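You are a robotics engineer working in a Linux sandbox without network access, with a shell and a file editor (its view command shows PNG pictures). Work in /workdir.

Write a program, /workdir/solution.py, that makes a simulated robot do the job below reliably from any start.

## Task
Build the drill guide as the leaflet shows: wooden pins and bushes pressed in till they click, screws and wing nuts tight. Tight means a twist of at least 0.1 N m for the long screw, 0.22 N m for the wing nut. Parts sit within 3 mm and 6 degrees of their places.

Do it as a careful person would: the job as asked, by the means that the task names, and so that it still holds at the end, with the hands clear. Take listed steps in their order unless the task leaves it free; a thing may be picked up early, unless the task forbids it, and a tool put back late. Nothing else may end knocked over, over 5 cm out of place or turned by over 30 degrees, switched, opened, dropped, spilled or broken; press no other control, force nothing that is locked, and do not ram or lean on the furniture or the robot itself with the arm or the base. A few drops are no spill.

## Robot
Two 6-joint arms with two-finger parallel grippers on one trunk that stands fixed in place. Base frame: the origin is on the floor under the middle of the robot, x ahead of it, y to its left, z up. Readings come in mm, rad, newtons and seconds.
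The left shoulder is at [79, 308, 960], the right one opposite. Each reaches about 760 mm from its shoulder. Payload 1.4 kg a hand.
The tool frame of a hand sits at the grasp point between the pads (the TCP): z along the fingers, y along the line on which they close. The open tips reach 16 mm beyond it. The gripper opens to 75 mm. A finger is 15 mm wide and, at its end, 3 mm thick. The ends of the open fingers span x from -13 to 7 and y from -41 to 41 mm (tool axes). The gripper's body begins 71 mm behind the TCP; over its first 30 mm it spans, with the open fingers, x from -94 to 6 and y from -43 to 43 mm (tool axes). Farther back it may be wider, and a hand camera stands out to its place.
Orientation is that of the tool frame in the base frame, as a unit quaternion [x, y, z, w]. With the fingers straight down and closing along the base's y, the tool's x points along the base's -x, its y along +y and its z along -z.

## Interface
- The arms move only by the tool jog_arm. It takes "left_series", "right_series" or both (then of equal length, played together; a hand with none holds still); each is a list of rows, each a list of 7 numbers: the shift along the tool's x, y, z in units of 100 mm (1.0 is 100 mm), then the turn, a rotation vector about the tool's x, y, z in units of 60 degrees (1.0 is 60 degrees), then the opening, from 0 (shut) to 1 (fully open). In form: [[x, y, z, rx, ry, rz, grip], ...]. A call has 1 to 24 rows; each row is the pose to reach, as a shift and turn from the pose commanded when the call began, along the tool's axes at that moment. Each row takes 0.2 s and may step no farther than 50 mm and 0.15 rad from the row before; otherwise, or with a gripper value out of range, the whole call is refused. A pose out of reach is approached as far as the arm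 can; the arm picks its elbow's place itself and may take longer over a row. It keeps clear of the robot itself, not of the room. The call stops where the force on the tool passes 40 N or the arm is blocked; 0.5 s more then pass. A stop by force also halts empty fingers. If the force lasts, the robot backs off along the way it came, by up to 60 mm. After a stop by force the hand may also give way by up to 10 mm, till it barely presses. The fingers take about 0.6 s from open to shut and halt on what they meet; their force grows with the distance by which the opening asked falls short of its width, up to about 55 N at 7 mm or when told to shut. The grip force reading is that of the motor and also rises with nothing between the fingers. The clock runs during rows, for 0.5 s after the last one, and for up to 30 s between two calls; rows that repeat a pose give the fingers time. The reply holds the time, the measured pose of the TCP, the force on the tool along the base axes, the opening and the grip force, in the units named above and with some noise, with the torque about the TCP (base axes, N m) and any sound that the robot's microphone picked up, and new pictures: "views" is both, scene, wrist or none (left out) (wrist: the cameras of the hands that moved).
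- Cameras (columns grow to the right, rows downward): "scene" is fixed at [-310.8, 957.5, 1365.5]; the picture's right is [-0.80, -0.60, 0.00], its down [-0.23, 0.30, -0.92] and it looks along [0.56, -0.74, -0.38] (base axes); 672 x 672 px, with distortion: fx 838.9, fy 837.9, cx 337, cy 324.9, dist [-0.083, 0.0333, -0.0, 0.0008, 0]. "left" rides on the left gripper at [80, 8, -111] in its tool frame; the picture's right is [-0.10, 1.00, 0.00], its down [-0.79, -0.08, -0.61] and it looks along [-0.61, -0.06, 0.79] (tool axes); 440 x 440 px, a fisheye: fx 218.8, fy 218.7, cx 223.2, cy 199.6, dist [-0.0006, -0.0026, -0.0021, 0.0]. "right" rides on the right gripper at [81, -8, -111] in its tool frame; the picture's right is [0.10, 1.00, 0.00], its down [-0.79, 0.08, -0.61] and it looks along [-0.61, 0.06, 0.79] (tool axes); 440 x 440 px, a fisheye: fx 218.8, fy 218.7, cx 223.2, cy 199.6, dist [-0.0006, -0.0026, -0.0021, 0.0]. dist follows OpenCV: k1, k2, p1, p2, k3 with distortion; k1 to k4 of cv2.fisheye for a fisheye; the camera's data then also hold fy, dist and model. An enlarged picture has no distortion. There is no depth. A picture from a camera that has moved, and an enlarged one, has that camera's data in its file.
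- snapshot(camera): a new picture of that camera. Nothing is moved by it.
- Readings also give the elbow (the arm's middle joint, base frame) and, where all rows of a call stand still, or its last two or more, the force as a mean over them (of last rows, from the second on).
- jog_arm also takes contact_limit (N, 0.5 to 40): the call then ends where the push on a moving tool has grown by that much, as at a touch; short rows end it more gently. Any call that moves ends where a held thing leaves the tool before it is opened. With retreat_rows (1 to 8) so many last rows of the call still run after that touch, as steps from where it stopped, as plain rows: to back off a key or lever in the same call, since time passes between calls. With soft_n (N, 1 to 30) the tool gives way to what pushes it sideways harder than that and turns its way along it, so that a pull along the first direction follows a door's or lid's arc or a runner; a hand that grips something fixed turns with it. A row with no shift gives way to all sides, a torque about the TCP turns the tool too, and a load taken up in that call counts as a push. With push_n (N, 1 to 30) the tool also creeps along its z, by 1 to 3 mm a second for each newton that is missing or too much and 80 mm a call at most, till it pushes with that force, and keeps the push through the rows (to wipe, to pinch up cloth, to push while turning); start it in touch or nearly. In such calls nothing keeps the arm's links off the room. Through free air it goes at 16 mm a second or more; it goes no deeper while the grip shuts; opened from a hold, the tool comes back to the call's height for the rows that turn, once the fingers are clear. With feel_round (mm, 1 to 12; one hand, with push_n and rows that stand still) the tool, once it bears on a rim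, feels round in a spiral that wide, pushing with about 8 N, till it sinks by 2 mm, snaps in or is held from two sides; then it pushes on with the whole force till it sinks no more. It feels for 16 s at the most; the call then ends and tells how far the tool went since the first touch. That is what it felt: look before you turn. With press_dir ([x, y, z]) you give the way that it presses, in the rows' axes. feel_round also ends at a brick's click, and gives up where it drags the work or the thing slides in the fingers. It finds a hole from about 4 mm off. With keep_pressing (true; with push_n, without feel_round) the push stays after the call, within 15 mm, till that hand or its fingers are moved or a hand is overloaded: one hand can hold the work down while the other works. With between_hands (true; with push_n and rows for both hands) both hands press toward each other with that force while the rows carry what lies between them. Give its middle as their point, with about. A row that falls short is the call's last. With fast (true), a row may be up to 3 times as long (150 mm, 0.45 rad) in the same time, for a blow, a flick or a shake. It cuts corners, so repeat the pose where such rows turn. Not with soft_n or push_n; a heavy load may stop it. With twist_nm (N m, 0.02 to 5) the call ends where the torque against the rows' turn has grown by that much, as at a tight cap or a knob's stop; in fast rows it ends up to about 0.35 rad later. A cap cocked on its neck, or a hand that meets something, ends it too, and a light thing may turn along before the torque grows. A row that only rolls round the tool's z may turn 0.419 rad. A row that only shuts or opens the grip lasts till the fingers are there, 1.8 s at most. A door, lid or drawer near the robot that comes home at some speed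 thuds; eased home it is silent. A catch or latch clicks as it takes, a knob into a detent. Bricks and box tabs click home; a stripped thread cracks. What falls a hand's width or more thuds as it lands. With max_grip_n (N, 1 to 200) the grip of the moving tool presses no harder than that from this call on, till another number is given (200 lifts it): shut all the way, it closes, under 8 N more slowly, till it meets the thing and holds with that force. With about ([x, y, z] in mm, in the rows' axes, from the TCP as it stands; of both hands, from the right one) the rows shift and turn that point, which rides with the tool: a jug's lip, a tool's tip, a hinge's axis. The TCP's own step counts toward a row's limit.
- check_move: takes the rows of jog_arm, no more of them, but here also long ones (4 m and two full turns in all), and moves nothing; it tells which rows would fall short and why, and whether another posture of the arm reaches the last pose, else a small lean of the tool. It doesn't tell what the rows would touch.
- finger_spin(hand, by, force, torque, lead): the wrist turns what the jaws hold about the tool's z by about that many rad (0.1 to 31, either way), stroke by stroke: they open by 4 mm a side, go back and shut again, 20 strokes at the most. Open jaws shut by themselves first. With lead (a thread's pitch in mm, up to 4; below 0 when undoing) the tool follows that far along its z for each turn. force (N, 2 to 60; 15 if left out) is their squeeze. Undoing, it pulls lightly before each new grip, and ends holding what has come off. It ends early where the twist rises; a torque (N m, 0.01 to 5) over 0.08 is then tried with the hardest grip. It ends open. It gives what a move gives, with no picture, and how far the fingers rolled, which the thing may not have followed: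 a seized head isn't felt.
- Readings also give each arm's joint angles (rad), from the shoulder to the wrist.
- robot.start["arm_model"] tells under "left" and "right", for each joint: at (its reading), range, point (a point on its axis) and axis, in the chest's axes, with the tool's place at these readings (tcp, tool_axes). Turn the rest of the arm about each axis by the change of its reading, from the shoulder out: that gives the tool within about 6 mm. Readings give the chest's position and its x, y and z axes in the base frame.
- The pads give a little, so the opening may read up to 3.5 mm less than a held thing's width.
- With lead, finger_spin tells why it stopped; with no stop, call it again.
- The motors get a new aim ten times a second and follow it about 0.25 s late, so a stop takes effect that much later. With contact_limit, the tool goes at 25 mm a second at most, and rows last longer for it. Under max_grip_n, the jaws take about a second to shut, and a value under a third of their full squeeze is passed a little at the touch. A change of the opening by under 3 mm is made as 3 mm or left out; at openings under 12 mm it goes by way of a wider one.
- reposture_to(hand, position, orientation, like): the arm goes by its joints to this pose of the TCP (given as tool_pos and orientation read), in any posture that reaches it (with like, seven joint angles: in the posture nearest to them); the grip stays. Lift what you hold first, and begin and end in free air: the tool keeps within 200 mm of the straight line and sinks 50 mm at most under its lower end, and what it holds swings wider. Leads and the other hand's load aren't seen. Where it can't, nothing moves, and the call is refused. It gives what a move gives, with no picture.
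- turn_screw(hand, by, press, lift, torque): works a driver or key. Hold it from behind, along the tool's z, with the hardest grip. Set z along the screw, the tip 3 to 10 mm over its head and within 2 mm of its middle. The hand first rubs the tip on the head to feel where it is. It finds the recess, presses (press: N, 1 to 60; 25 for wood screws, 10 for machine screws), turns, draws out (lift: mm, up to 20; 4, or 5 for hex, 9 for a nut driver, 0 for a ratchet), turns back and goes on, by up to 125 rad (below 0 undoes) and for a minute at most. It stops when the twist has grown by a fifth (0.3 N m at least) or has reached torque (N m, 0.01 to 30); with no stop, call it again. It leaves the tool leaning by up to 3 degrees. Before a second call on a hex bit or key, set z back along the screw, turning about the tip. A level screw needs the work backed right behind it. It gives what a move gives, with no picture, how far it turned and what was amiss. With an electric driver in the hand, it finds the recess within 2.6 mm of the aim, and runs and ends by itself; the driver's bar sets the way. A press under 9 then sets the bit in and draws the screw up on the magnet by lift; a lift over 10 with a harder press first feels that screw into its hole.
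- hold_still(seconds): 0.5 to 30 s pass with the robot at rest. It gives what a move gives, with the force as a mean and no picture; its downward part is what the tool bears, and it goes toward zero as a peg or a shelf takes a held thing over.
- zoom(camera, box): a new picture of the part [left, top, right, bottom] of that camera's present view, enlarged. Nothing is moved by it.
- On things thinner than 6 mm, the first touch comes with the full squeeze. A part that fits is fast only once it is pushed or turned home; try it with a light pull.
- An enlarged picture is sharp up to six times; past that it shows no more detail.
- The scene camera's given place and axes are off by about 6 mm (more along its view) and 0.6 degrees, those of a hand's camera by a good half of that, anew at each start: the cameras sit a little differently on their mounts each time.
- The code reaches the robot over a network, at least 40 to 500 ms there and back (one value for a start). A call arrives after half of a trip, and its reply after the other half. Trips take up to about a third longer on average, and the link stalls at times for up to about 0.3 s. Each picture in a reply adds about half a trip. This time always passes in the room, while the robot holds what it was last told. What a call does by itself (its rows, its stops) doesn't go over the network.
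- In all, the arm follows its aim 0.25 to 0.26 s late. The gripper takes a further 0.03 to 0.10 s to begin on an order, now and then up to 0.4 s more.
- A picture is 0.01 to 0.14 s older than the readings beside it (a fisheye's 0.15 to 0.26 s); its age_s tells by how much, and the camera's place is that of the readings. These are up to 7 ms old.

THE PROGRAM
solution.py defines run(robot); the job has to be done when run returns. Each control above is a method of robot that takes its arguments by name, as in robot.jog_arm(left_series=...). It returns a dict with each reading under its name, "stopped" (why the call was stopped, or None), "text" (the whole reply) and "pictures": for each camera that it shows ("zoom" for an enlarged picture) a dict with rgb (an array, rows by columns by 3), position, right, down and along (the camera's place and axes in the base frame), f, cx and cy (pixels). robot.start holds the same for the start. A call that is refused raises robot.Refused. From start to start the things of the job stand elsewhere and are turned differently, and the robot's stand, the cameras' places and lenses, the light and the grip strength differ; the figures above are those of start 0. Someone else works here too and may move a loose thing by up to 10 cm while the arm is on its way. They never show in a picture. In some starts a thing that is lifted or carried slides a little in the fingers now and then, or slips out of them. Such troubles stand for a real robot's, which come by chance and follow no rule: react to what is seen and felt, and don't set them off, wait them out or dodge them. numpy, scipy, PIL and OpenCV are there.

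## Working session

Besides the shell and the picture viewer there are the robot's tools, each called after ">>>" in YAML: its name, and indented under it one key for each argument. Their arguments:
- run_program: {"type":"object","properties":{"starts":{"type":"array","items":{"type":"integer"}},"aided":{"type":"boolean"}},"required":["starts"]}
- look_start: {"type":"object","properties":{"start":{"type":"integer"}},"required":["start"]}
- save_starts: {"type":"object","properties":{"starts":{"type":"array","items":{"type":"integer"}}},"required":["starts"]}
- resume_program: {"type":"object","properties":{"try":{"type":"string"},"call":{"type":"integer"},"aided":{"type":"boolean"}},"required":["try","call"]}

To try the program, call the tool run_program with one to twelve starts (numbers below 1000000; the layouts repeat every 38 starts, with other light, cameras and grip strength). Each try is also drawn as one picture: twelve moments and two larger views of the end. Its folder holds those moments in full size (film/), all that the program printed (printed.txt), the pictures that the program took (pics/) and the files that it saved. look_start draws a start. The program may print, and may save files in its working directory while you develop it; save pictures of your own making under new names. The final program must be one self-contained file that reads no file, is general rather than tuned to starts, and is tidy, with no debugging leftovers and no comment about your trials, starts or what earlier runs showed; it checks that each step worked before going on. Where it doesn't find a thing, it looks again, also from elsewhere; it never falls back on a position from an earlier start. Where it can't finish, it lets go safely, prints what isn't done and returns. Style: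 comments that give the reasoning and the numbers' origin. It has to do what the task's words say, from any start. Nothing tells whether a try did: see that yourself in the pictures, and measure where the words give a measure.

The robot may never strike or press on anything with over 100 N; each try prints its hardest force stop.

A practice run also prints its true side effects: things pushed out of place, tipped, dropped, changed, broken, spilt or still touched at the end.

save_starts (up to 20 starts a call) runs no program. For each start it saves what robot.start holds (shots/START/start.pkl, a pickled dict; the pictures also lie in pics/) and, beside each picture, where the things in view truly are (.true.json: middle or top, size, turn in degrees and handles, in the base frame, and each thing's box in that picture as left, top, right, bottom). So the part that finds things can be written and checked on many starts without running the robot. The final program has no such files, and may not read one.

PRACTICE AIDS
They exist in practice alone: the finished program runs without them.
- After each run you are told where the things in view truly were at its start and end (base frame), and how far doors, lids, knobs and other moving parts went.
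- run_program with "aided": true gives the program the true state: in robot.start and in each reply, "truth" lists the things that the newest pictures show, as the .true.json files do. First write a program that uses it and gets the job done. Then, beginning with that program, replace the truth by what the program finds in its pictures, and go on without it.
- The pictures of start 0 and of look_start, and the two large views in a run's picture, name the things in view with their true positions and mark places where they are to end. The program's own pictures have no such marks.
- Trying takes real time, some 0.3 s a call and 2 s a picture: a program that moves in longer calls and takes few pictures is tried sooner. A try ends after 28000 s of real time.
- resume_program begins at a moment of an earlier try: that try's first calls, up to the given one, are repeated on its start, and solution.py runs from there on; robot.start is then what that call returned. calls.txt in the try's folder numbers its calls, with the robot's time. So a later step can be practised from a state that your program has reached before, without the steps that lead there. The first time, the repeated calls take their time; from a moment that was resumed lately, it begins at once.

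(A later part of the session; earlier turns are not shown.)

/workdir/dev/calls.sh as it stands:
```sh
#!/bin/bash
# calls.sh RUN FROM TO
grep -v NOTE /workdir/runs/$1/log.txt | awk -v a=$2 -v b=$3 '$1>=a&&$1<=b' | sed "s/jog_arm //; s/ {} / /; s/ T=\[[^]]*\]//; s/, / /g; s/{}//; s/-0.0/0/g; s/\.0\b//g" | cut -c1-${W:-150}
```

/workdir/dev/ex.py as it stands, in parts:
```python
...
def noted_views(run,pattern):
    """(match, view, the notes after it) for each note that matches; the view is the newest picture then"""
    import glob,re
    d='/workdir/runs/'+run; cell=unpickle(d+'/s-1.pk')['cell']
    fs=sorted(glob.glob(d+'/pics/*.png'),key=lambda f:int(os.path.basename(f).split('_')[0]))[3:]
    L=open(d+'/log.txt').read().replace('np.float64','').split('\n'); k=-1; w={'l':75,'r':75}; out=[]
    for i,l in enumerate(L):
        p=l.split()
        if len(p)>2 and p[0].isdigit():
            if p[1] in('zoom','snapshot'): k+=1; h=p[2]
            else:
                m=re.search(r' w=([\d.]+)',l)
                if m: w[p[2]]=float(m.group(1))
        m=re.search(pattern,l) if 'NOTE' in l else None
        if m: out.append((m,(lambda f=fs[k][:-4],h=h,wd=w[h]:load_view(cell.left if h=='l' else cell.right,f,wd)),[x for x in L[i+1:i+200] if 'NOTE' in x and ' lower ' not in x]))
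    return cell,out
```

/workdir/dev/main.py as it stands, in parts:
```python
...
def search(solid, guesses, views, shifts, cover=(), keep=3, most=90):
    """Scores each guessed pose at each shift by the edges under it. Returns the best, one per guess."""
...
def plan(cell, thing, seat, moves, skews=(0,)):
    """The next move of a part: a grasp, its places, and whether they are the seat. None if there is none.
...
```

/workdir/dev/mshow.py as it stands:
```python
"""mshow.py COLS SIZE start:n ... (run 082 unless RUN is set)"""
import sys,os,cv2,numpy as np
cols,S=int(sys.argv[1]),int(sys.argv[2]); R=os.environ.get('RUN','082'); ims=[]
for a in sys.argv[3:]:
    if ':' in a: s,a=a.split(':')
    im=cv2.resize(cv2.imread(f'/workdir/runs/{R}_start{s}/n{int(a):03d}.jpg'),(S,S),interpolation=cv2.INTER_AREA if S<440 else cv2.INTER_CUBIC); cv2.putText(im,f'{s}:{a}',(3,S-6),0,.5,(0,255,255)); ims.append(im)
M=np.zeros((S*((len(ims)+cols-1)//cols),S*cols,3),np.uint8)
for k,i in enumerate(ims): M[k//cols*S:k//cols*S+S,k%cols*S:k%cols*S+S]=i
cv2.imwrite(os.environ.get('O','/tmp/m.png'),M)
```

```bash
cd /workdir && python dev/mshow.py 4 360 27:336 337 338 339 340 343 29:370 371 373 375 376 378; O=/tmp/m2.png python dev/mshow.py 4 370 22:3 6 8 84 132 134 154 155 156 157 160 164; grep -h calibrated runs/08[12]_start*/log.txt | sed 's/np.float64//g; s/  */ /g' | cut -c1-110
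```

```text
 NOTE [94] calibrated 0.48 [-59.8 2.3 -5. ] [-51.5 1.6 -1. ] [(0.77), (0.63), (0.67)]
 NOTE [93] calibrated 0.47 [-59.5 -0.5 0.5] [-45.3 -0.7 -3.8] [(0.74), (0.63), (0.68)]
 NOTE [93] calibrated 0.44 [ 57.5 -47.4 -4.2] [ 54.2 -52.7 -1.5] [(0.78), (0.66), (0.69)]
 NOTE [93] calibrated 0.48 [-45.6 -98. -1.8] [ -40.4 -103.8 -6.7] [(0.76), (0.64), (0.73)]
 NOTE [94] calibrated 0.60 [-92.7 49.5 -5.8] [-93.3 49.6 -8.6] [(0.65), (0.55), (0.63)]
 NOTE [88] calibrated 0.42 [106.3 -52.2 -5.5] [ 99. -49.7 -1.8] [(0.77), (0.67), (0.69)]
 NOTE [92] calibrated 0.48 [ 1.2 -98.5 -0.2] [ 8. -100.2 -6.7] [(0.75), (0.64), (0.69)]
 NOTE [87] calibrated 0.44 [92.6 -4.3 -2.9] [105.1 -5.5 -1.3] [(0.76), (0.68), (0.69)]
 NOTE [95] calibrated 0.42 [-8.8 50.4 -1.1] [ 2.2 50.4 -4.2] [(0.79), (0.67), (0.7)]
 NOTE [88] calibrated 0.42 [ 50.4 -100.4 -1.9] [ 41.5 -102.8 -0.1] [(0.74), (0.66), (0.71)]
 NOTE [92] calibrated 0.48 [ 5.9 -97.7 -3.7] [ -5.4 -98.2 -0.7] [(0.73), (0.67), (0.72)]
 NOTE [94] calibrated 0.45 [-95.4 -99.3 -8. ] [-110.9 -101.5 -6.1] [(0.78), (0.64), (0.66)]
 NOTE [93] calibrated 0.42 [ 7.2 -102. -8.2] [-13.4 -98.2 -1.6] [(0.76), (0.66), (0.71)]
 NOTE [87] calibrated 0.45 [105.1 -2.4 -4.6] [106.6 3.2 -3.2] [(0.78), (0.67), (0.69)]
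 NOTE [86] calibrated 0.71 [ 48.1 -151.6 -2.5] [ 0. -114. -3.1] [(0.5), (0.42), (0.5)]
 NOTE [87] calibrated 0.44 [102.1 -50.9 -3.4] [105.7 -50.6 -0.4] [(0.77), (0.66), (0.69)]
 NOTE [95] calibrated 0.55 [47.5 -0.7 -0.4] [69.7 -0.4 -7. ] [(0.72), (0.56), (0.65)]
 NOTE [93] calibrated 0.46 [ 7.6 -51.1 -3.1] [ 12.8 -52.7 -5.6] [(0.74), (0.62), (0.72)]
 NOTE [93] calibrated 0.49 [-40. -50.3 -10.3] [-59.3 -49.2 -2.2] [(0.76), (0.64), (0.64)]
 NOTE [93] calibrated 0.47 [ 54.2 -103.1 -1.9] [ 42.3 -95.4 -1.1] [(0.75), (0.66), (0.73)]
 NOTE [92] calibrated 0.49 [ 5.9 -99.9 -4.5] [ -11. -103. -2.9] [(0.7), (0.63), (0.63)]
 NOTE [86] calibrated 0.48 [ 45.3 -150.8 -4.2] [ 31.7 -150.4 -0.2] [(0.7), (0.61), (0.67)]
 NOTE [93] calibrated 0.49 [ 62.7 -104.6 -8.5] [ 41. -100.9 0.9] [(0.75), (0.63), (0.71)]
 NOTE [93] calibrated 0.48 [-42.5 -47.1 -0.7] [-64. -50.4 -0.7] [(0.73), (0.6), (0.67)]
```

View /tmp/m.png

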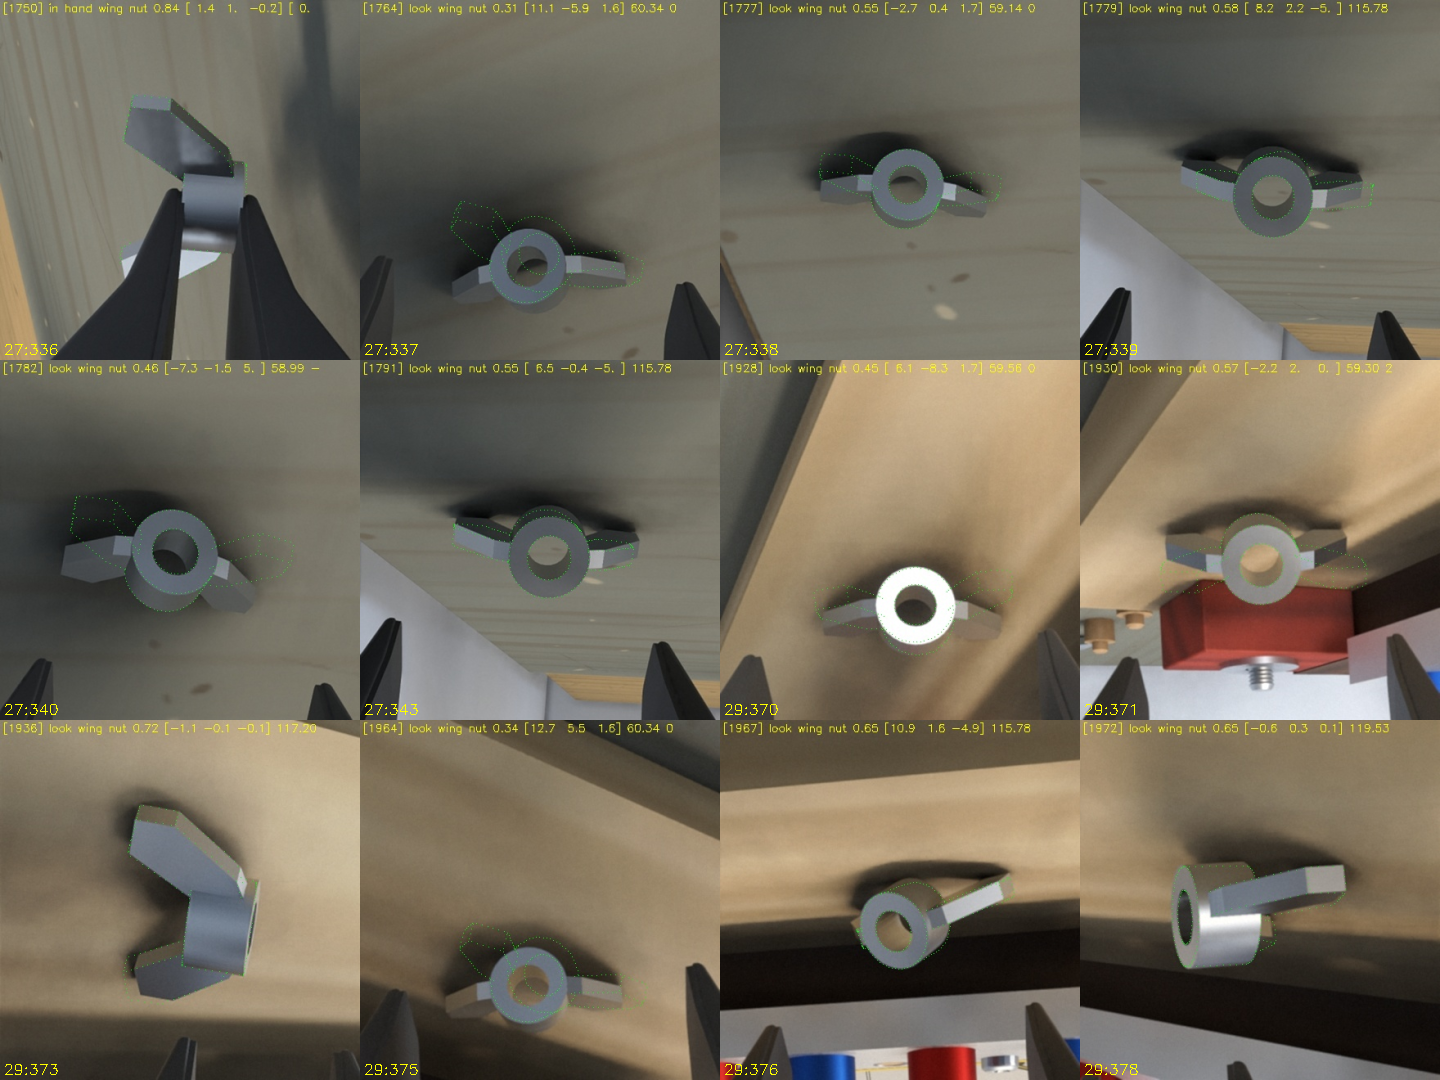

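View /tmp/m2.png

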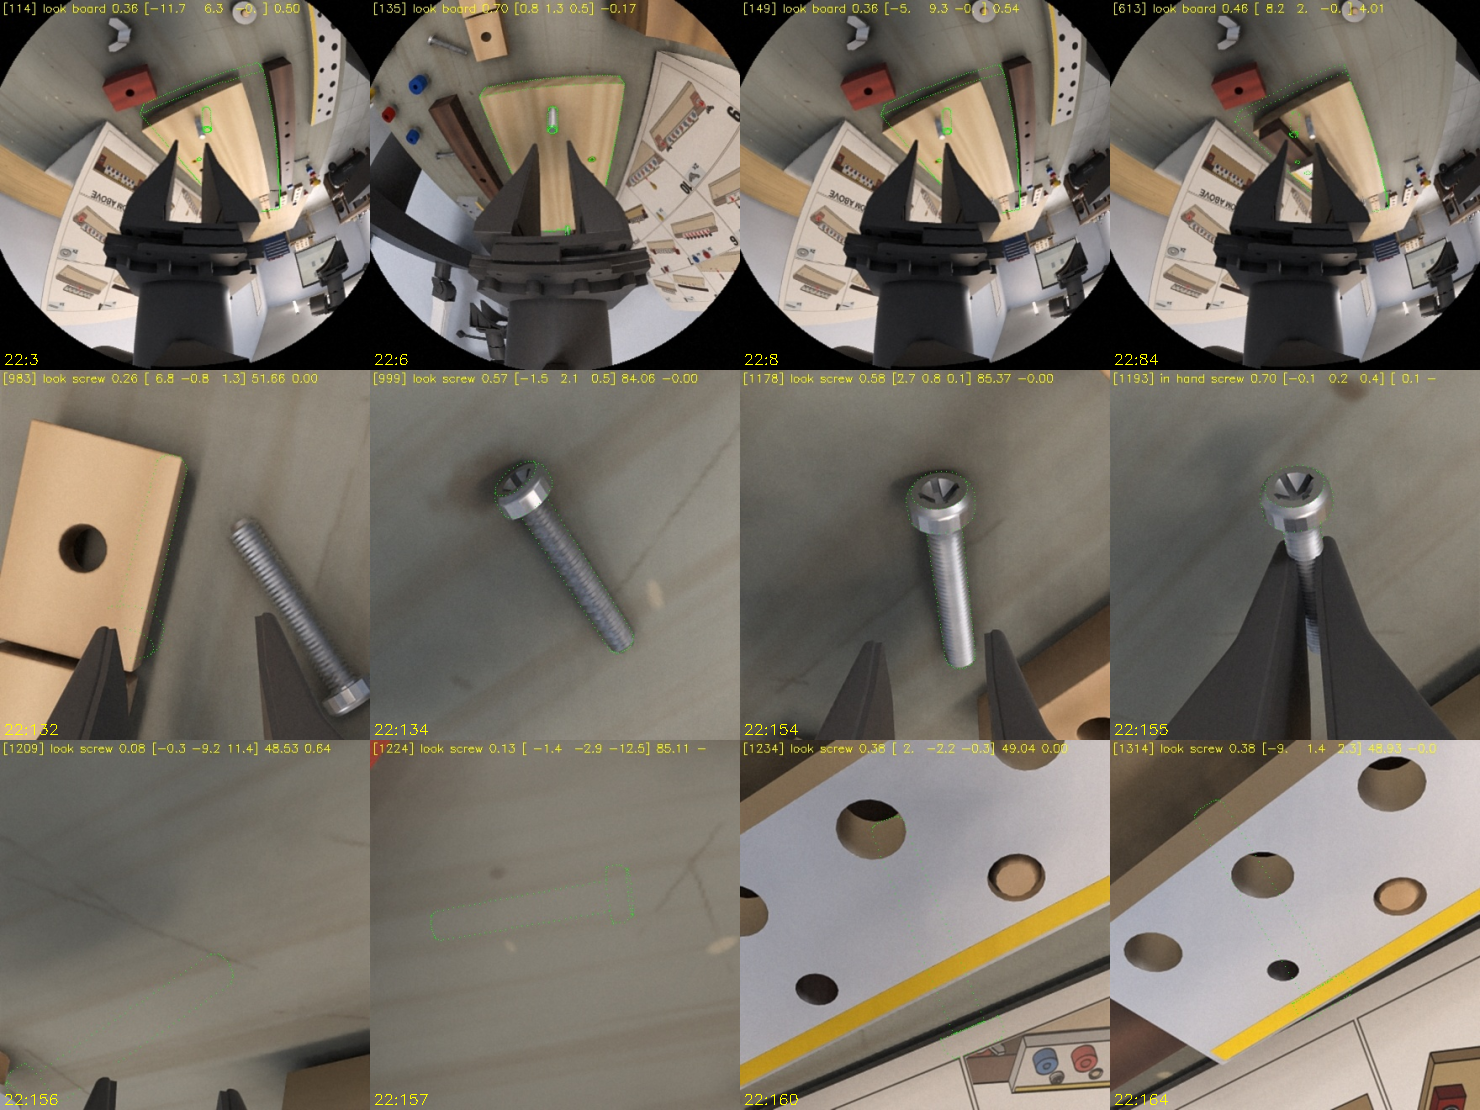

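```bash
cd /workdir && cat src/55_survey.py; sed -n 55,72p src/20_bench.py; grep -n "^ERROR_SPREAD\|^STIFFNESS\|^FLEX" -B1 -A1 src/30_arm.py
```

```text
# ======================================================================================
# The survey: where the arms stand, and how their readings are off
# ======================================================================================

# Hand poses (x, y, z, yaw, lean) that between them see all the mat from some 200 mm, and
# that spread each joint over the angles at which it will work.
VIEWPOINTS = {
    "left": [(410, 330, 850, 15, 0), (500, 340, 850, -10, 22), (440, 228, 830, 90, -28), (440, 190, 870, 75, 25),
             (505, 200, 845, 0, 18), (400, 228, 825, 0, 48), (400, 170, 850, -10, -5), (470, 200, 825, -60, 45),
             (440, 200, 880, -95, -25), (510, 70, 850, -20, 20), (400, 20, 850, -25, 5), (430, -30, 825, -110, -25),
             (450, 40, 870, -80, 30), (470, -20, 870, -35, 22), (560, -40, 825, -40, 35),
             (600, 10, 845, -25, 15), (550, -140, 840, -45, 15)],
    "right": [(400, -470, 850, -15, 0), (520, -460, 850, 0, 20), (480, -420, 825, -10, 45), (515, -340, 850, 10, 15),
              (400, -330, 850, 15, 0), (400, -250, 825, 0, 48), (440, -170, 880, -70, 30), (440, -150, 830, -90, -28),
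              (400, -200, 880, 80, -15), (560, -200, 825, 20, 35), (530, -160, 870, 5, 30), (590, -90, 845, 25, 15),
              (410, -90, 860, 30, 5), (450, -20, 870, 25, 20), (400, 60, 870, 55, 10), (440, 200, 830, 70, 35)],
}


def adjust(arms, sightings, poses):
    """Fits the arms' errors, and the flat poses of the loose things, to all sightings at once.

    A sighting is (view, name, points, pixels, normals, weights): points of the thing `name`
    (one in `poses`, the "bench" or the "hand") were seen at these pixels, measured along the
    normals. The spread of the errors is the prior. Returns the median miss in pixels.
    """
    size = len(ERROR_SPREAD)
    first = {key: i * size for i, key in enumerate(arms)}
    first.update({name: len(arms) * size + 3 * i for i, name in enumerate(poses)})
    prior = np.diag(np.r_[np.ones(len(arms) * size), np.full(3 * len(poses), 1e-6)])
    for i in range(2 * len(arms) - 2):  # both arms stand on one trunk: their feet shift alike, within 8 mm
        prior[np.ix_([i, size + i], [i, size + i])] += (ERROR_SPREAD[i] / 8) ** 2 * np.array([[1, -1], [-1, 1]])
    nudges = [flat_pose(*step[:2], 0, step[2] / 100) for step in 0.001 * np.eye(3)]
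    for _ in range(8):
        errors = np.concatenate([arm.errors / ERROR_SPREAD for arm in arms] + [np.zeros(3 * len(poses))])
        normal_matrix, gradient, misses, cameras = prior.copy(), prior @ errors, [], {}
        for view, name, points, pixels, normals, weights in sightings:
            if view not in cameras:
                varied = view.arm.errors + 0.001 * np.eye(size + 1, size, -1) * ERROR_SPREAD
                cameras[view] = [inverse((np.eye(4) if name == "hand" else view.arm.flange(view.q, view.torques, e))
                                         @ view.arm.mount @ view.arm.seat(e)) for e in varied]
            T = poses.get(name, np.eye(4))
            variants = [back @ T for back in cameras[view]] + [cameras[view][0] @ T @ nudge for nudge in nudges]
            miss, *others = (((project(view.lens, place(V, points)) - pixels) * normals).sum(1) for V in variants)
            slope = np.zeros((len(miss), len(prior)))
            slope[:, first[view.arm]:first[view.arm] + size] = (others[:size] - miss).T / 0.001
            if name in poses:
                slope[:, first[name]:first[name] + 3] = (others[size:] - miss).T / 0.001
            trust = weights / np.sqrt(1 + (miss / 0.5) ** 2)  # a far miss is likely a mismatch
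            normal_matrix += slope.T * trust @ slope
            gradient += slope.T * trust @ miss
            misses.append(miss)
        change = -np.linalg.solve(normal_matrix, gradient)
        for arm in arms:
            arm.errors = arm.errors + change[first[arm]:first[arm] + size] * ERROR_SPREAD
        for name in poses:
            x, y, yaw = change[first[name]:first[name] + 3]
            poses[name] = poses[name] @ flat_pose(x, y, 0, yaw / 100)
    return np.median(abs(np.concatenate(misses)))


def hole_sighting(view, name, holes, pixels):
    """Hole centres as a sighting: each is measured across and down the picture."""
    return (view, name, np.repeat(holes, 2, 0), np.repeat(pixels, 2, 0),
            np.tile(np.eye(2), (len(holes), 1)), np.full(2 * len(holes), 4.0))


def find_bench(cell):
    """Looks for the racks from above all tall things; that tells roughly where the arms stand."""
    arm = cell.left
    for x, y in ((400, 230), (440, 300), (350, 130), (440, 130), (350, 350)):
        arm.follow(arm.line(pose((x, y, 965), hand_axes(0, 3)), 40), wait=3)
        view = arm.snapshot()
        found = find_pattern(view, dark_spots(view), RACK_HOLES, RACK_HOLES[0, 2], 7, yaw_limit=0.5)
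        if found:
            adjust([arm], [hole_sighting(view, "bench", *found[1:])], {})
            cell.right.errors[:2] = arm.errors[:2]
            return
    raise Trouble("the racks are nowhere to be seen")


def commonest(poses):
    """The pose that most of the others agree with."""
    return max(poses, key=lambda A: sum(gap(A, B)[0] < 25 and gap(A, B)[1] < 0.2 for B in poses))


def find_slab(views, kind):
    """The rough pose of the board (pale wood) or the fence (dark wood), from a plan of its colour."""
    solid = SOLIDS[kind]
    red, green, blue = cv2.GaussianBlur(mosaic(views, MAT + 20)[0], (0, 0), 1.5).transpose(2, 0, 1)
    # Both woods are at least 0.12 redder than the mat; paint is far redder still.
    wood, dark = (red - blue > 0.07) & (red - green < 0.4), red - 1.15 * green > 0.14
    likely = wood & (dark if kind == "fence" else ~dark)
    likely = cv2.resize((likely & (PLAN_Y < 330)).astype(np.float32), None, fx=0.5, fy=0.5, interpolation=cv2.INTER_AREA)
    x, y = np.mgrid[-200:201:2, -200:201:2]
    best = []
    for yaw in np.radians(np.arange(-45, 45, 1.5)):
        beyond = np.maximum(abs(x * np.cos(yaw) + y * np.sin(yaw)) - solid.high[0],
                            abs(y * np.cos(yaw) - x * np.sin(yaw)) - solid.high[1])
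        template = np.where(beyond < 0, 1, np.where(beyond < 14, -0.8, 0)).astype(np.float32)
        score = cv2.filter2D(likely, -1, template, borderType=cv2.BORDER_CONSTANT) / (beyond < 0).sum()
        i, j = np.unravel_index(score.argmax(), score.shape)
        best.append((score[i, j], PLAN_X[2 * i], PLAN_Y[2 * j], MAT, yaw))
    return flat_pose(*max(best)[1:]) if max(best)[0] > 0.3 else None


def settle_slab(solid, T, views):
    """A slab's pose from a rough one, and how well the pictures bear it out."""
    guesses = [T @ flat_pose(0, 0, 0, yaw) for yaw in np.radians(np.arange(-5, 5.1, 1))]
    T = search(solid, guesses, views, grid(16, 2), most=200)[0]
    return fit(solid, T, views, freedom((5 * X, 5 * Y), (0.03 * Z,)), 3)


def edge_sightings(view, poses, rough):
    """Matches the edges of all big things. rough: first shift the whole scene onto the picture."""
    solids = {"bench": (BENCH, np.eye(4)), **{name: (SOLIDS[name], T) for name, T in poses.items()}}
    offset = np.eye(4)
    if rough:
        scene = Solid.joined(solids.values())
        scene.middle = view.eye + 180 * view.pose[:3, 2]
        offset = search(scene, [offset], [view], grid(24, 2, *view.pose[:3, :2].T), most=400)[0]
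        offset = fit(scene, offset, [view], freedom(4 * np.eye(3), 0.02 * np.eye(3)), 4)[0]
    sightings = []
    for name, (solid, T) in solids.items():
        cover = [(other, offset @ there) for other, there in solids.values() if other is not solid]
        points, normals = visible_edges(solid, offset @ T, view, cover, 400)
        near = view.scale(place(T, points)) > 0.6
        points, normals = points[near], normals[near]
        if len(points) >= 8:
            pixels = view.pixels(place(offset @ T, points))
            way, worth = nearest_edges(view, pixels, normals, 1.5)
            sightings.append((view, name, points, pixels + way[:, None] * normals, normals, 0.7 * worth ** 2))
    return sightings


def finger_sightings(arm):
    """The fingertips at two openings: the known way between them tells how far off they are."""
    sightings, offset = [], np.eye(4)
    for opening in (14, 45, 75):
        # Their rounded corners make the tips look shorter than they are.
        tips = Solid([piece - (0.7, 0, 2.5) for piece in finger_pieces(arm.grip(opening))[::3]], spacing=0.6)
        tips.samples = tips.samples[tips.samples[:, 2] > -6]
        view = arm.close_up(place(arm.pose(), tips.samples[:, :3]), 8)
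        T = search(tips, [view.tool @ offset], [view], grid(2 if sightings else 10, 0.7, *view.pose[:3, :2].T), None)[0]
        T, support = fit(tips, T, [view], freedom(4 * np.eye(3)), 2, None)
        if support < 0.4:
            raise Trouble(f"the {arm.name} camera does not show its fingertips")
        offset = inverse(view.tool) @ T
        points, normals = visible_edges(tips, T, view, None)
        pixels = view.pixels(place(T, points))
        way, worth = nearest_edges(view, pixels, normals, 1.5)
        sightings.append((view, "hand", points, pixels + way[:, None] * normals, normals, worth ** 2))
    return sightings


def tour(cell, arms=None):
    """Pictures from all over the mat."""
    views = []
    for arm in arms or cell.arms:
        for viewpoint in VIEWPOINTS[arm.name]:
            T = cell.viewpoint(arm, *viewpoint)
            if T is not None:
                cell.travel(arm, T, 75)
                views.append(arm.snapshot())
    return views


def survey(cell):
    """Takes pictures all over the mat, and of the fingertips against the pale board."""
    find_bench(cell)
    views, fingers = [], []
    for arm in cell.arms:
        views += tour(cell, [arm])
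        cell.travel(arm, cell.viewpoint(arm, 500, 60 * arm.side - 112, 850, -25 * arm.side, 15))
        fingers += finger_sightings(arm)
    return views, fingers


def calibrate(cell, views, fingers):
    """Calibrates both arms: first on the patterns of holes, then on all edges of the big things.

    Returns the poses of board, fence and plate.
    """
    sightings, plates = [], []
    for view in views:
        spots = dark_spots(view)
        racks = find_pattern(view, spots, RACK_HOLES, RACK_HOLES[0, 2], 7, yaw_limit=0.3)
        plate = find_pattern(view, spots, PLATE_HOLES, MAT + 12, 9)
        if racks and np.linalg.norm(place(racks[0], RACK_HOLES[5, :3]) - RACK_HOLES[5, :3]) < 60:
            sightings.append(hole_sighting(view, "bench", *racks[1:]))
        if plate:
            sightings.append(hole_sighting(view, "plate", *plate[1:]))
            plates.append(plate[0])
    poses = {"plate": commonest(plates)} if plates else {}
    adjust(cell.arms, sightings + fingers, poses)
    for view in views:
        view.update()
    for arm in cell.arms:
        arm.mat_colour = mat_colour([view for view in views if view.arm is arm])
    for kind in ("board", "fence"):
        T = find_slab(views, kind)
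        if T is not None:
            poses[kind] = settle_slab(SOLIDS[kind], T, views)[0]
    for rough in (True, True, False, False):
        sightings = [sighting for view in views for sighting in edge_sightings(view, poses, rough)]
        miss = adjust(cell.arms, sightings + fingers, poses)
        for view in views:
            view.update()
    note("calibrated", miss, cell.left.errors[:3], cell.right.errors[:3], [slab_fit(SOLIDS[k], T, views)[1].round(2) for k, T in poses.items()])
    for kind in SLABS:
        if kind not in poses or slab_fit(SOLIDS[kind], poses[kind], views)[1] < 0.4:
            raise Trouble(f"the {kind} is nowhere to be seen")
    return poses


FURNITURE = RACKS + [
    *[lathe((14, MAT), (14, z), x=x, y=y) for x, y, z in WASHER_PLACES],  # the washers' pegs
    *[lathe((7, z), (7, z + 8), x=x, y=y) for x, y, z in WASHER_PLACES],
    block((625, 685), (118, 318), (MAT, 812)),  # the tool stand and its two drivers, which turn at a touch
    lathe((44, 812), (44, 955), x=655, y=178),
    lathe((68, 812), (68, 1005), x=655, y=260),
    np.vstack([block((665, 900), (-325, 100), (MAT,)), block((770, 900), (-325, 100), (1030,))]),  # the leaflet
    block((570, 650), (351, 447), (TABLE, 752)),  # the tray and the other kit behind it
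    block((680, 900), (330, 480), (TABLE, 900)),
    block((-200, 1000), (-800, -595), (0, 1500)),  # the wall
]
RACK_SHAPES = Solid(RACKS, spacing=10)
BENCH = Solid(RACKS + [block(MAT_X, MAT_Y, (TABLE, MAT))] + [lathe((24, z), (24, z + 2), x=x, y=y) for x, y, z in WASHER_PLACES],
              rings(RACK_HOLES), 4)


11-TOOL_AXES = np.array([[0, 0, 1.0], [0, 1, 0], [-1, 0, 0]])
12:STIFFNESS = np.array([72, 72, 72, 9, 8, 10.0])  # N m per rad, from pressing on the mat
13:FLEX = 0.25  # mm per N: by so much the readings go on down when the tool is held up
14-LINK_MASSES = np.array([0, 1.4, 1.0, 0.45, 0.4, 0.7])  # kg, rough: they only shape the sag
--
84-# (3 + 3) and the foot's tilt (2). The spreads follow the figures given for the robot.
85:ERROR_SPREAD = np.r_[150, 150, 3, [0.02] * 6, 1e-5, 0.0015, 0.0015, 0.008, 0.008, 1e-5,
86-                     [3.5] * 3, [0.007] * 3, [0.012] * 2]
```

```bash
cd /workdir && cat > dev/nuts.py <<'E'
import re,glob,sys
for f in sorted(sum([glob.glob(f'/workdir/runs/{r}_start*/log.txt') for r in sys.argv[1:]],[])):
    L=[re.sub(r'\s+',' ',l).replace('[ ','[').replace(' ]',']') for l in open(f) if 'NOTE' in l]; out=[]; state=0
    for l in L:
        m=re.search(r'plan wing nut \[(\S+) (\S+) (\S+)\] (\d+) \[\(\S+ \'(\w)\', (\S+), (\w+)',l)
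        if m: plan=m
        m=re.search(r' grip (\S+) 11.50',l)
        if m and 'plan' in dir() and plan: state=1; g=f'{plan.group(4)}/{plan.group(6)}'
        if re.search(r'plan (?!wing)',l): plan=None
        m=re.search(r'look wing nut (\S+) \[(\S+) (\S+) \S+\] (\S+)',l)
        if m and state: state=0; out.append(f"R({g} {'up' if float(m.group(4))<5 else 'DOWN'} {float(m.group(2)):.0f},{float(m.group(3)):.0f})")
        m=re.search(r'caught (\d+) \[(\S+) (\S+) (\S+)\] \[(\S+) (\S+) (\S+)\] (\S+)',l)
        if m: out.append(f"c{m.group(1)}:{m.group(4)}/{m.group(7)}/{float(m.group(8)):.1f}")
        if re.search(r'DONE 1[78]',l): out.append('OK')
        if 'TROUBLE the wing nut is not in' in l: out.append('FELL')
    if out: print(f.split('/')[3].replace('_start',':'),' '.join(out))
E
python dev/nuts.py 074 078 081 082; grep -n "RIGHTS_ITSELF" src/*.py | cut -c1-220; grep -n "def let_go" -A22 src/70_handling.py | cut -d- -f2-
```

```text
074:1 R(90/54 DOWN 2,-2) R(90/27 DOWN -5,-2) R(91/39 DOWN -8,2) R(91/45 DOWN -4,3) R(91/54 DOWN -0,6) R(91/54 DOWN -1,-2) R(90/9 DOWN -3,2) R(90/9 DOWN -2,3) R(90/9 DOWN -0,2)
074:10 R(90/39 up -0,0) c24:-1.7/1./-3.5 OK R(90/33 up -1,7) c24:-0.5/4.2/-2.2 c24:-1.8/0.6/-3.7 OK
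074:11 R(90/9 up -1,-6) c24:-2.4/1.3/-5.6 OK R(90/9 up -6,1) c24:-1.9/0.4/-3.2
074:15 R(89/27 DOWN -1,2) R(91/54 DOWN -0,2) R(92/54 up 3,-4) c22:-2.9/1.7/-3.3 OK
074:19 R(90/21 DOWN 2,-2) R(90/-9 DOWN -8,-8) R(117/15 DOWN 0,1) R(90/-9 DOWN -0,1) R(91/-9 DOWN 0,-3) R(91/-9 DOWN -1,-1) R(91/-21 DOWN -0,-1) R(91/-27 DOWN 1,4) R(90/39 up -0,4) c24:-2.6/0.7/-4.6
074:6 R(89/-9 DOWN -1,-3) R(91/9 DOWN -4,0) R(90/-9 DOWN -1,-0) R(90/54 DOWN -1,2) R(91/54 DOWN -0,2) R(90/54 up -0,-0) c24:-0.9/4.8/-0.7 c24:-1.1/1./-6.9
074:7 R(90/45 up -2,-2) c24:-3.1/1./2.4 OK R(91/54 up -2,1) c24:-1.6/1.5/-2.0
074:9 R(90/21 up -2,-1) c24:-2.4/1./-3.0 OK R(90/-9 up -6,3) c24:-1.8/0.9/-3.2
081:14 R(90/-21 DOWN -8,-1) R(90/33 up -3,-0) c24:-2.1/1.9/2.0 R(90/9 up -2,1) c4:0.6/7.6/-1.8 c3:-0.2/8.2/-1.9 c4:0./0.7/-4.1
081:16 R(89/-21 up -5,2) c19:-2.8/2.1/0.0 OK R(89/21 DOWN -2,0) R(89/48 up -1,0) c24:-3./1.5/-4.8 OK
081:17 R(90/21 up -5,1) c24:-2.2/0.8/-2.9 OK R(90/54 up -2,2) c24:-2.7/0.9/-1.5 OK
081:4 R(90/42 up -3,2) c24:-2.2/1.7/-3.9 OK R(90/39 up -1,-0) c24:-2.9/0.7/0.1 OK
081:41 R(90/51 DOWN -0,1) R(91/51 DOWN 0,-1) R(90/51 DOWN -0,-0) R(90/15 DOWN -1,-1) R(90/15 DOWN 1,0)
081:44 R(90/27 up 1,-3) c24:-3./1.3/-5.0 OK R(89/-30 up -3,-5) c24:-2.3/1.3/-4.2 OK
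081:49 R(90/9 up 1,-3) c24:-2.5/1.5/-6.2 OK R(90/9 up -3,4) c24:-2./0.8/-4.2 OK
082:20 R(91/39 up -5,-2) c24:-1.8/1.7/-4.8 OK R(90/27 up -2,3) c24:-2.8/1./-2.2 OK
082:21 R(90/-9 DOWN -1,11) R(89/-3 up -2,0) c11:-1./1.7/-1.6 OK
082:25 R(90/-9 up -0,3) c12:-0.9/3.9/-0.1 FELL c12:-2.4/1./-0.9 OK
082:26 R(90/42 up -2,-2) c24:-2.3/1.5/-5.0 OK R(90/39 up -1,0) c24:-2.5/0.9/-5.2 OK
082:27 R(90/-9 up -2,-5) c24:-2.5/0.9/-2.3 OK R(90/-9 DOWN 11,-6)
082:28 R(90/39 up -3,-4) c24:-2.8/0.9/-2.4 OK c24:-2./0.7/0.0
082:29 R(90/3 DOWN 10,5) R(90/15 DOWN 6,-8) R(116/21 DOWN 13,6) R(117/48 up -7,3) c24:-2./0.8/-4.9 OK R(90/-9 up -1,2) c24:-2./0.9/-5.0 OK
082:30 R(90/9 up -3,2) c24:-2.3/1.2/-1.8 OK c24:-2.8/1.2/-3.5 OK
src/70_handling.py:173:    if thing.kind in RIGHTS_ITSELF and tilt_of(thing.pose) < 35:
src/80_staging.py:6:RIGHTS_ITSELF = {"wing nut": (0, -14, 14, -28, 28), "blue bush": (0, -7, 7), "red bush": (0, -7, 7)}
src/80_staging.py:29:    for tilt, yaw in itertools.product(RIGHTS_ITSELF.get(thing.kind, (0,)), range(0, 360, 30)):
145:def let_go(cell, arm, opening):
    """Opens the fingers and gets clear. If one is under the part, it is first drawn out like a spatula."""
    arm.relax()
    under = abs(arm.pose()[2, 1]) > 0.7
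    thing, arm.held = arm.held, None
    if thing and thing.kind == "screw":  # let go from the full squeeze, its thin shank springs out sideways
        for width, force in ((0, 12), (0, 3), (arm.span + 5.5, 200)):
            arm.grip(width, max_grip_n=force)
    arm.grip(arm.span + 6 if thing and under else opening)
    if thing:
        thing.pose = arm.pose() @ arm.hold
    if under:
        steps = [shifted(arm.pose(), unit(arm.pose()[:3, 2] * (1, 1, 0)) * -way) for way in range(4, 25, 4)]
        arm.follow([T for T in steps if arm.slack(T) > 0])
    arm.rise(HOVER - 2)


def put_down(cell, arm, target, opening):
    """Sets the held part down on a level top, by touch. One that has slipped may hang lower than is known."""
    thing = arm.held
    doubt = 14 * thing.lost
    cell.travel(arm, shifted(target @ inverse(arm.hold), (10 + doubt) * Z))
    if not thing.lost:
```

```bash
cd /workdir && sed -n 4,185p src/80_staging.py; grep -n '"wing nut"' -B2 -A8 src/65_grasps.py | cut -d- -f2- | head -70
```

```text
# Tilts (degrees) from which a part settles upright when it is let go: at most 60 % of what would tip it.
RIGHTS_ITSELF = {"wing nut": (0, -14, 14, -28, 28), "blue bush": (0, -7, 7), "red bush": (0, -7, 7)}


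def free_spots(cell, thing):
    """Places for a small part on the mat or on the board's near strip, and how crowded or risky each is."""
    board = cell.board
    pieces = [place(other.pose, part) for other in cell.things if other is not thing for part in other.solid.parts
              if part is not board.solid.parts[0]] + FURNITURE + cell.lane
    on_mat = block(np.arange(MAT_X[0] + 45, 600, 25), np.arange(MAT_Y[0] + 60, MAT_Y[1] - 30, 25), (MAT,))
    on_board = place(board.pose, block((-38,), np.arange(-100, 101, 25), (21,)))[:0 if board.lost else None]
    rooms = read_plan(distance_plan(pieces + board.pieces), on_mat), read_plan(distance_plan(pieces), on_board)
    points, room = np.vstack([on_mat, on_board]), np.concatenate(rooms) - thing.solid.radius
    brink = np.maximum(1 - (points[:, 0] - MAT_X[0]) / 100, 0)  # what rolls off the table is gone for good
    return points[room > 8], (2 * np.maximum(1 - room / 40, 0) ** 2 + 4 * brink ** 2)[room > 8]


def upright_stands(cell, thing, seat):
    """Places where a part may stand and wait, each costed by how easily it then gets to its seat."""
    points, crowding = free_spots(cell, thing)
    goal = seat.poses(cell)[:1, :3, 3]
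    costs = crowding + np.min([ease(arm, points) + ease(arm, goal, fine_strain) for arm in cell.arms], 0)
    good = np.argsort(costs)[:60]
    poses, totals = [], []
    for tilt, yaw in itertools.product(RIGHTS_ITSELF.get(thing.kind, (0,)), range(0, 360, 30)):
        T = resting(cell, thing.kind, points[0], tilt, yaw, thing)
        poses += [shifted(T, point - points[0]) for point in points[good]]
        totals += list(costs[good] + abs(tilt) / 12)
    return Places(cell, thing, poses, totals, early=1.5 * (thing.kind == "wing nut"))


def lying_stands(cell, thing, places):
    """Places where a part may lie and wait, each costed by the grasp that then takes it to `places`.

    Its heading matters: a block has to end square to the fence, and a part that is to end
    upright has to be taken with the hand leaning far over.
    """
    points, crowding = free_spots(cell, thing)
    shape = resting(cell, thing.kind, Z * TABLE, {"screw": 86, "stop block": 0}.get(thing.kind, 90), 0, thing)
    moves = np.array([flat_pose(*(point - Z * TABLE), yaw) for point in points for yaw in np.arange(24) * np.pi / 12])
    tools, parts, widths, costs = candidates(Thing(thing.kind, shape), (0,))
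    usable = np.nonzero((costs < 0.7) & (lowest_of_hand(tools, widths) > TABLE + 0.3))[0]
    onward = []
    for arm in cell.arms:
        holds = [(i, inverse(tools[i]) @ parts[i]) for i in usable]
        holds.sort(key=lambda pair: costs[pair[0]] + places.bounds(arm, pair[1]).min())
        options = ((arm, i, costs[i] + places.best(arm, hold, widths[i] + 6)[0]) for i, hold in holds[:80])
        onward += itertools.islice((option for option in options if np.isfinite(option[2])), 8)
    if not onward:
        return None
    totals = np.array([np.where(places.obstacles.under_body(moves @ tools[i]), cost + strain(arm, moves @ tools[i]), np.inf)
                       for arm, i, cost in onward]) + np.repeat(crowding, 24)
    fetching = np.min([ease(arm, points) + ease(arm, thing.middle[None]) for arm in cell.arms], 0)
    good = np.argsort(totals.min(0) + np.repeat(fetching, 24))[:500]

    def later(n):
        k = good[n // 2]
        arm, i, _ = onward[totals[:, k].argmin()]
        return cramp(places.obstacles, arm, moves[k] @ tools[i], widths[i] + 10)

    # Rolled over it lies the same, but can be put there from another hold.
    poses = [moves[k] @ shape @ flat_pose(0, 0, 0, roll) for k in good for roll in (0, np.pi)]
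    return Places(cell, thing, poses, np.repeat(totals.min(0)[good], 2), later=later)


def stands_aside(cell, thing, lying, early=2):
    """Places for a part that is only to be out of the way: upright if that can be, else as in the pose `lying`."""
    points, crowding = free_spots(cell, thing)
    costs = crowding + np.min([ease(arm, points) + ease(arm, thing.middle[None]) for arm in cell.arms], 0)
    good, poses, totals = np.argsort(costs)[:25], [], []
    upright = [] if thing.kind in ("pin", "screw") else [(np.eye(4), 0)]
    for (T, cost), spin in itertools.product(upright + [(lying, 3)], SPINS[::2]):
        T = let_down(cell, thing.kind, pose(points[0], spin[:3, :3] @ T[:3, :3]) @ pose(-thing.solid.middle), thing)
        poses += [shifted(T, point - points[0]) for point in points[good]]
        totals += list(costs[good] + cost)
    return Places(cell, thing, poses, totals, early=early)


def set_aside(cell, arm):
    """Puts the held part down wherever its hold allows, if need be from a few mm up. A slab goes back to where it lay."""
    thing, target = arm.held, None
    thing.pose = arm.pose() @ arm.hold
    for early in (2, 8, 20):
        if target is None and thing.kind not in SLABS:
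            target = stands_aside(cell, thing, arm.taken_from, early).best(arm, arm.hold, arm.width() + 6)[1]
    try:
        put_down(cell, arm, arm.taken_from if target is None else target, arm.width() + 10)
    except NoWay:  # then it is left on whatever is below it
        lower(arm, arm.pose(), 140, 2.2 + WEIGHTS.get(thing.kind, 0))
        let_go(cell, arm, arm.width() + 10)
        thing.lost = True


def move_to(cell, thing, places):
    """Takes a part and puts it down in one of the places. False where no hand can do that."""
    for _ in range(6):
        grasp = choose_grasp(cell, thing, places) or choose_grasp(cell, thing, places, SKEWS)
        if grasp is None:
            return False
        if take(cell, thing, grasp):
            put_down(cell, grasp.arm, places.best(grasp.arm, grasp.hold, grasp.width + 6)[1], grasp.width + 10)
            thing.failures = 0
            if not look_at(cell, grasp.arm, thing):
                raise Lost(thing, "does not lie as it was put down")
            return True
    raise Trouble(f"the {thing.kind} could not be taken")


def free_up(cell, thing):
    """For a part that cannot be got any farther: moves it as it lies, or else a neighbour that hems it in."""
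    room = distance_plan(thing.pieces)
    near = sorted((other for other in cell.loose() if read_plan(room, other.middle) < 70), key=lambda other: read_plan(room, other.middle))
    for other in near:
        if move_to(cell, other, stands_aside(cell, other, other.pose)):
            break


def plan(cell, thing, seat, moves, skews=(0,)):
    """The next move of a part: a grasp, its places, and whether they are the seat. None if there is none.

    moves: how often it has been put down already. Each time makes another one less welcome.
    """
    # A washer that has been laid flat is hard to take again.
    options, bother = [], 2.5 + 3 * moves - 2 * thing.failures + 4 * (thing.kind == "washer")

    def consider(places, extra, last=False):
        grasp = places and choose_grasp(cell, thing, places, skews)
        if grasp:
            options.append((grasp.cost + extra, grasp, places, last))

    def wanting(level):
        return not options or min(option[0] for option in options) > level

    places = seat.places(cell, thing)
    consider(places, 0, last=True)
    if thing.kind not in SLABS + ("screw", "stop block") and wanting(bother):
        places = upright_stands(cell, thing, seat)
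        consider(places, bother)
        bother += 2.5
    if thing.kind not in SLABS + ("washer",) and wanting(bother + 5):
        consider(lying_stands(cell, thing, places), bother)
    note("plan", thing.kind, thing.middle, round(tilt_of(thing.pose)), [(round(float(o[0]), 1), o[1].arm.name[0], round(lean_of(o[1].pose)), o[3]) for o in options])
    return min(options, key=lambda option: option[0])[1:] if options else None


def deliver(cell, thing, seat):
    """Brings a part, by as many moves as it takes, into the fingers that will set it in.

    Returns that arm, and the pose in which it can best set the part in.
    """
    moves = 0
    for _ in range(12):
        step = plan(cell, thing, seat, moves) or plan(cell, thing, seat, moves, SKEWS)
        if step is None:
            (part_slabs if thing.kind in SLABS else free_up)(cell, thing)
            step = plan(cell, thing, seat, moves)
        if step is None:
            thing.failures += 1
            raise NoWay(f"no hand gets the {thing.kind} at {thing.middle.round()} to its seat")
        grasp, places, last = step
        if take(cell, thing, grasp):
            arm = grasp.arm
            target = places.best(arm, arm.hold, grasp.width + 6)[1] if last else None
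            if target is None:
                target = places.best(arm, grasp.hold, grasp.width + 6)[1]
            if last:
                return arm, target
            put_down(cell, arm, target, grasp.width + 12)
            moves, thing.failures = moves + 1, 0
    raise Trouble(f"the {thing.kind} could not be taken")



    "index pin": [(31.5, Y, 20, 0), (17, Y, 12, 2), (20.5, Z, 41, 4)],
    "screw": [(26, Y, 6, 0), (20, Y, 6, 0.4), (39.5, Y, 11, 3), (21, Z, 42, 4)],
15:    "wing nut": [(16.5, Y, 38.4, 0), (5.75, Z, 11.5, 0)],
    "washer": [(1, Y, 24, 0), (3, Y, 24, 3)],
    "stop block": [(13, Y, 36, 0), (13, X, 49, 0.3)],
    "fence": [(12, X, 30, 0)], "plate": [(7.5, X, 50, 0)],
}
# Where on the pads (x and z of the tool), and how much worse: low parts get only a corner.
PADS = [(0, 10, 0), (0, 12.5, 0.3), (3, 13.5, 0.6), (-2.5, 13.5, 0.6), (4.3, 15, 1.2), (-3.5, 15, 1.2)]
LEANS = np.r_[-39:-27:3, -27:42:6, 42:57:3, 57, 63]
SKEWS = (-35, -18, 18, 35)  # degrees, for a part that no hand gets at squarely
-
def flips(kind, T):
    """The poses in which a part looks the same as at T, spins of round parts aside."""
75:    axes = {"stop block": (X, Y, Z), "fence": (Z,), "wing nut": (Z,), "pin": (Y,), "washer": (Y,)}.get(kind, ())
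    return [T] + [T @ swung(np.eye(4), SOLIDS[kind].middle, np.pi * axis) for axis in axes]


def nearest_alike(kind, T, other):
    """Of the poses in which a part looks as at T, the one that is turned least from another."""
    if kind not in ROUND:
        return min(flips(kind, T), key=lambda A: gap(A, other)[1])
    T = max(flips(kind, T), key=lambda A: A[:3, 2] @ other[:3, 2])
-
        for A, closing in closing_frames(thing.kind, aligned, axis):
            risk, above = abs(skew) / 8, np.eye(4)
158:            if thing.kind == "wing nut" and axis is Z:
                above = pose(-5 * Z)  # between the wings there is no room for a finger
160:            elif thing.kind == "wing nut" and tilt_of(A) > 45:
                # One wing lies on the floor. At half the nut's roll a finger gets there, but it may well roll on.
                closing, risk = unit(closing * (1, 1, 0.5)), risk + 10
            across = unit(np.cross(closing, -Z))
            upright = pose(place(A, Z * height), np.c_[across, closing, np.cross(across, closing)]) @ above
            rows += [(upright @ offset, A, width, cost + worse + risk) for offset, worse in leant]
    return map(np.array, zip(*rows))
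```

```bash
cd /workdir && for a in "21 1306 1316" "27 1750 1761" "29 1947 1959"; do echo == $a; W=400 dev/calls.sh 082_start$a | sed 's/ {.*//'; done
```

```text
== 21 1306 1316
1306 zoom r
1307 r n=5 [0.1 -6 0.5 0.3 0.7 0.5 0] -> t=2271.4 p=[308.8 56.5 773.5] F=[-0.9 -0.5 1.1] w=9/59.5
1308 r n=2 [-0.7 -2.8 1.1 0 -0.2 0 0] -> t=2272.5 p=[308.7 55.6 770.2] F=[-1.1 0.4 1.3] w=9/59.8
1309 r n=2 [-0.7 -2.5 1.7 0 -0.2 -0.1 0] -> t=2273.7 p=[309.2 55.6 767.9] F=[-1.3 -0.2 1.6] w=9/60.1
1310 r n=2 [-0.4 -2.5 1.6 0 -0.1 -0.1 0] -> t=2274.8 p=[309.7 56.8 767] F=[-0.9 -0.5 1] w=9/60.1
1311 r n=2 [-0.1 -2.9 0.8 0 0 0.1 0] -> t=2275.9 p=[310.1 57.2 766.7] F=[-1.3 -1.1 3.2] w=9/60.3
1312 r n=2 [1.4 -6.3 0 1.2 -0.1 0.6 0] -> t=2277 p=[310.2 57.6 766.4] F=[-0.1 -0.7 5] w=9/59.9
1313 r n=3 [0.7 13.5 -1.9 -2 0.4 -0.5 0] -> t=2278.3 p=[308.2 57.9 767.7] F=[0.6 1.9 -1.5] w=9/59.8
1314 r n=3 [0 0 0 0 0 0 15.1] -> t=2279.8 p=[308.9 58.8 769.5] F=[0.4 0.6 -1.1] w=15/0.1
1315 r n=8 [1.4 -8.4 -21.8 -0.3 0.2 0.1 15.1] -> t=2282.1 p=[304.8 35.6 768.2] F=[0.4 1.1 -2] w=15/0
1316 r n=8 [0.9 22.5 -9.7 0.4 0 0.4 15.1] -> t=2284.4 p=[304.5 36.2 794.1] F=[0.4 1.1 -1.1] w=15/0
== 27 1750 1761
1750 zoom r
1751 r n=5 [1.9 5.6 2 1 0.7 -0.1 0] -> t=3097.8 p=[529 -396 753.4] F=[-1.2 -0.7 2] w=9.3/57.9
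1752 r n=2 [0 2.4 2 0 -0.2 0.1 0] -> t=3098.9 p=[529.9 -396.4 750.4] F=[-1.2 -0.4 1.4] w=9.3/58.4
1753 r n=2 [0 2.7 1.4 0 -0.1 0 0] -> t=3100 p=[530.1 -396 747.1] F=[-1.1 0.3 1.9] w=9.3/58
1754 r n=2 [0.3 2.7 1.3 0 0 0 0] -> t=3101.1 p=[531 -396.1 746.6] F=[-1.3 -0.8 1.8] w=9.3/58.2
1755 r n=2 [0.5 2.9 0.8 0 0.1 -0.1 0] -> t=3102.2 p=[531.6 -396 746.2] F=[-0.9 -0.7 2.1] w=9.3/57.9
1756 r n=2 [0.7 3 0.6 0 0.2 -0.1 0] -> t=3103.3 p=[532.3 -396.4 745.9] F=[-1.8 -0.2 3.9] w=9.3/58.6
1757 r n=2 [1.9 8.4 -0.5 -1.6 0.2 -0.3 0] -> t=3104.4 p=[532.3 -396.3 745.5] F=[-1.7 -0.4 4.3] w=9.3/58.1
1758 r n=3 [-3.1 -17.6 -1.2 3.1 -0.4 0.7 0] -> t=3105.7 p=[532.4 -396.1 746.2] F=[0.3 -1 -1.9] w=9.3/58
1759 r n=3 [0 0 0 0 0 0 15.3] -> t=3107.2 p=[534.1 -396.7 750] F=[0 -0.1 -0.1] w=15.1/0
1760 r n=8 [0.2 6.8 -21.7 0.7 -0.1 0 15.3] -> t=3109.5 p=[511 -387.8 747.8] F=[0.6 -0.6 -1.9] w=15.1/0
1761 r n=8 [-2.6 -20.5 -10.6 -0.5 0 -0.3 15.3] -> t=3111.9 p=[511.4 -388.1 773.9] F=[-0.7 -0.2 -2.2] w=15.1/0
== 29 1947 1959
1947 zoom r
1948 r n=4 [3 5.5 2.2 0.1 -1.5 -1.1 0] -> t=2920.1 p=[403 59 766.9] F=[-0.2 0 1.3] w=9/58.1
1949 r n=2 [1.9 2.1 1.9 0.1 0.2 0 0] -> t=2921.1 p=[403.6 57.1 762.2] F=[-1.6 -0.6 1.7] w=9/57.9
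1950 r n=2 [0.7 1.9 2.5 0.1 -0.1 0 0] -> t=2922.1 p=[405.1 58.5 759.9] F=[-1.7 -1.8 1.9] w=9/57.8
1951 r n=2 [0.6 2.6 1.3 0 0 0 0] -> t=2923 p=[405.6 59 759.7] F=[-1.1 -1.7 2.1] w=9/57.9
1952 r n=2 [0.5 2.8 1 0 0.1 0 0] -> t=2924 p=[406.1 59.6 759.2] F=[-1.2 -1.3 2.4] w=9/58.2
1953 r n=2 [0.9 4.7 1.6 -0.1 0.1 0 0] -> t=2924.9 p=[407.4 60.8 758.6] F=[-1 -1 3.5] w=9/57.7
1954 r n=2 [0.8 5.2 0.7 -0.1 0.2 -0.1 0] -> t=2925.9 p=[408.4 61.8 757.8] F=[-1.3 -1.5 3.4] w=9/58.1
1955 r n=2 [0.8 5.6 0 -0.1 0.2 -0.1 0] -> t=2926.9 p=[406.9 63.2 757.1] F=[0.2 0.1 7] w=9/58.1
1956 r n=4 [-6.5 -19.8 -0.8 3.3 -1 -0.5 0] -> t=2928.2 p=[407.1 63.8 758.3] F=[0.7 0.3 -2.4] w=9/57.6
1957 r n=3 [0 0 0 0 0 0 15] -> t=2929.6 p=[408.4 65.2 761.5] F=[0.4 -0.3 -0.5] w=15.1/0.1
1958 r n=8 [1.6 6.5 -20.4 0.8 0 -0.3 15] -> t=2931.7 p=[394.1 46.5 759.4] F=[1 0.8 -1.4] w=15.1/0.2
1959 r n=8 [-4.2 -20.5 -9.8 -0.5 0.1 0 15] -> t=2933.9 p=[394 45.4 783.8] F=[0.6 0.6 -2.1] w=15.1/0
```

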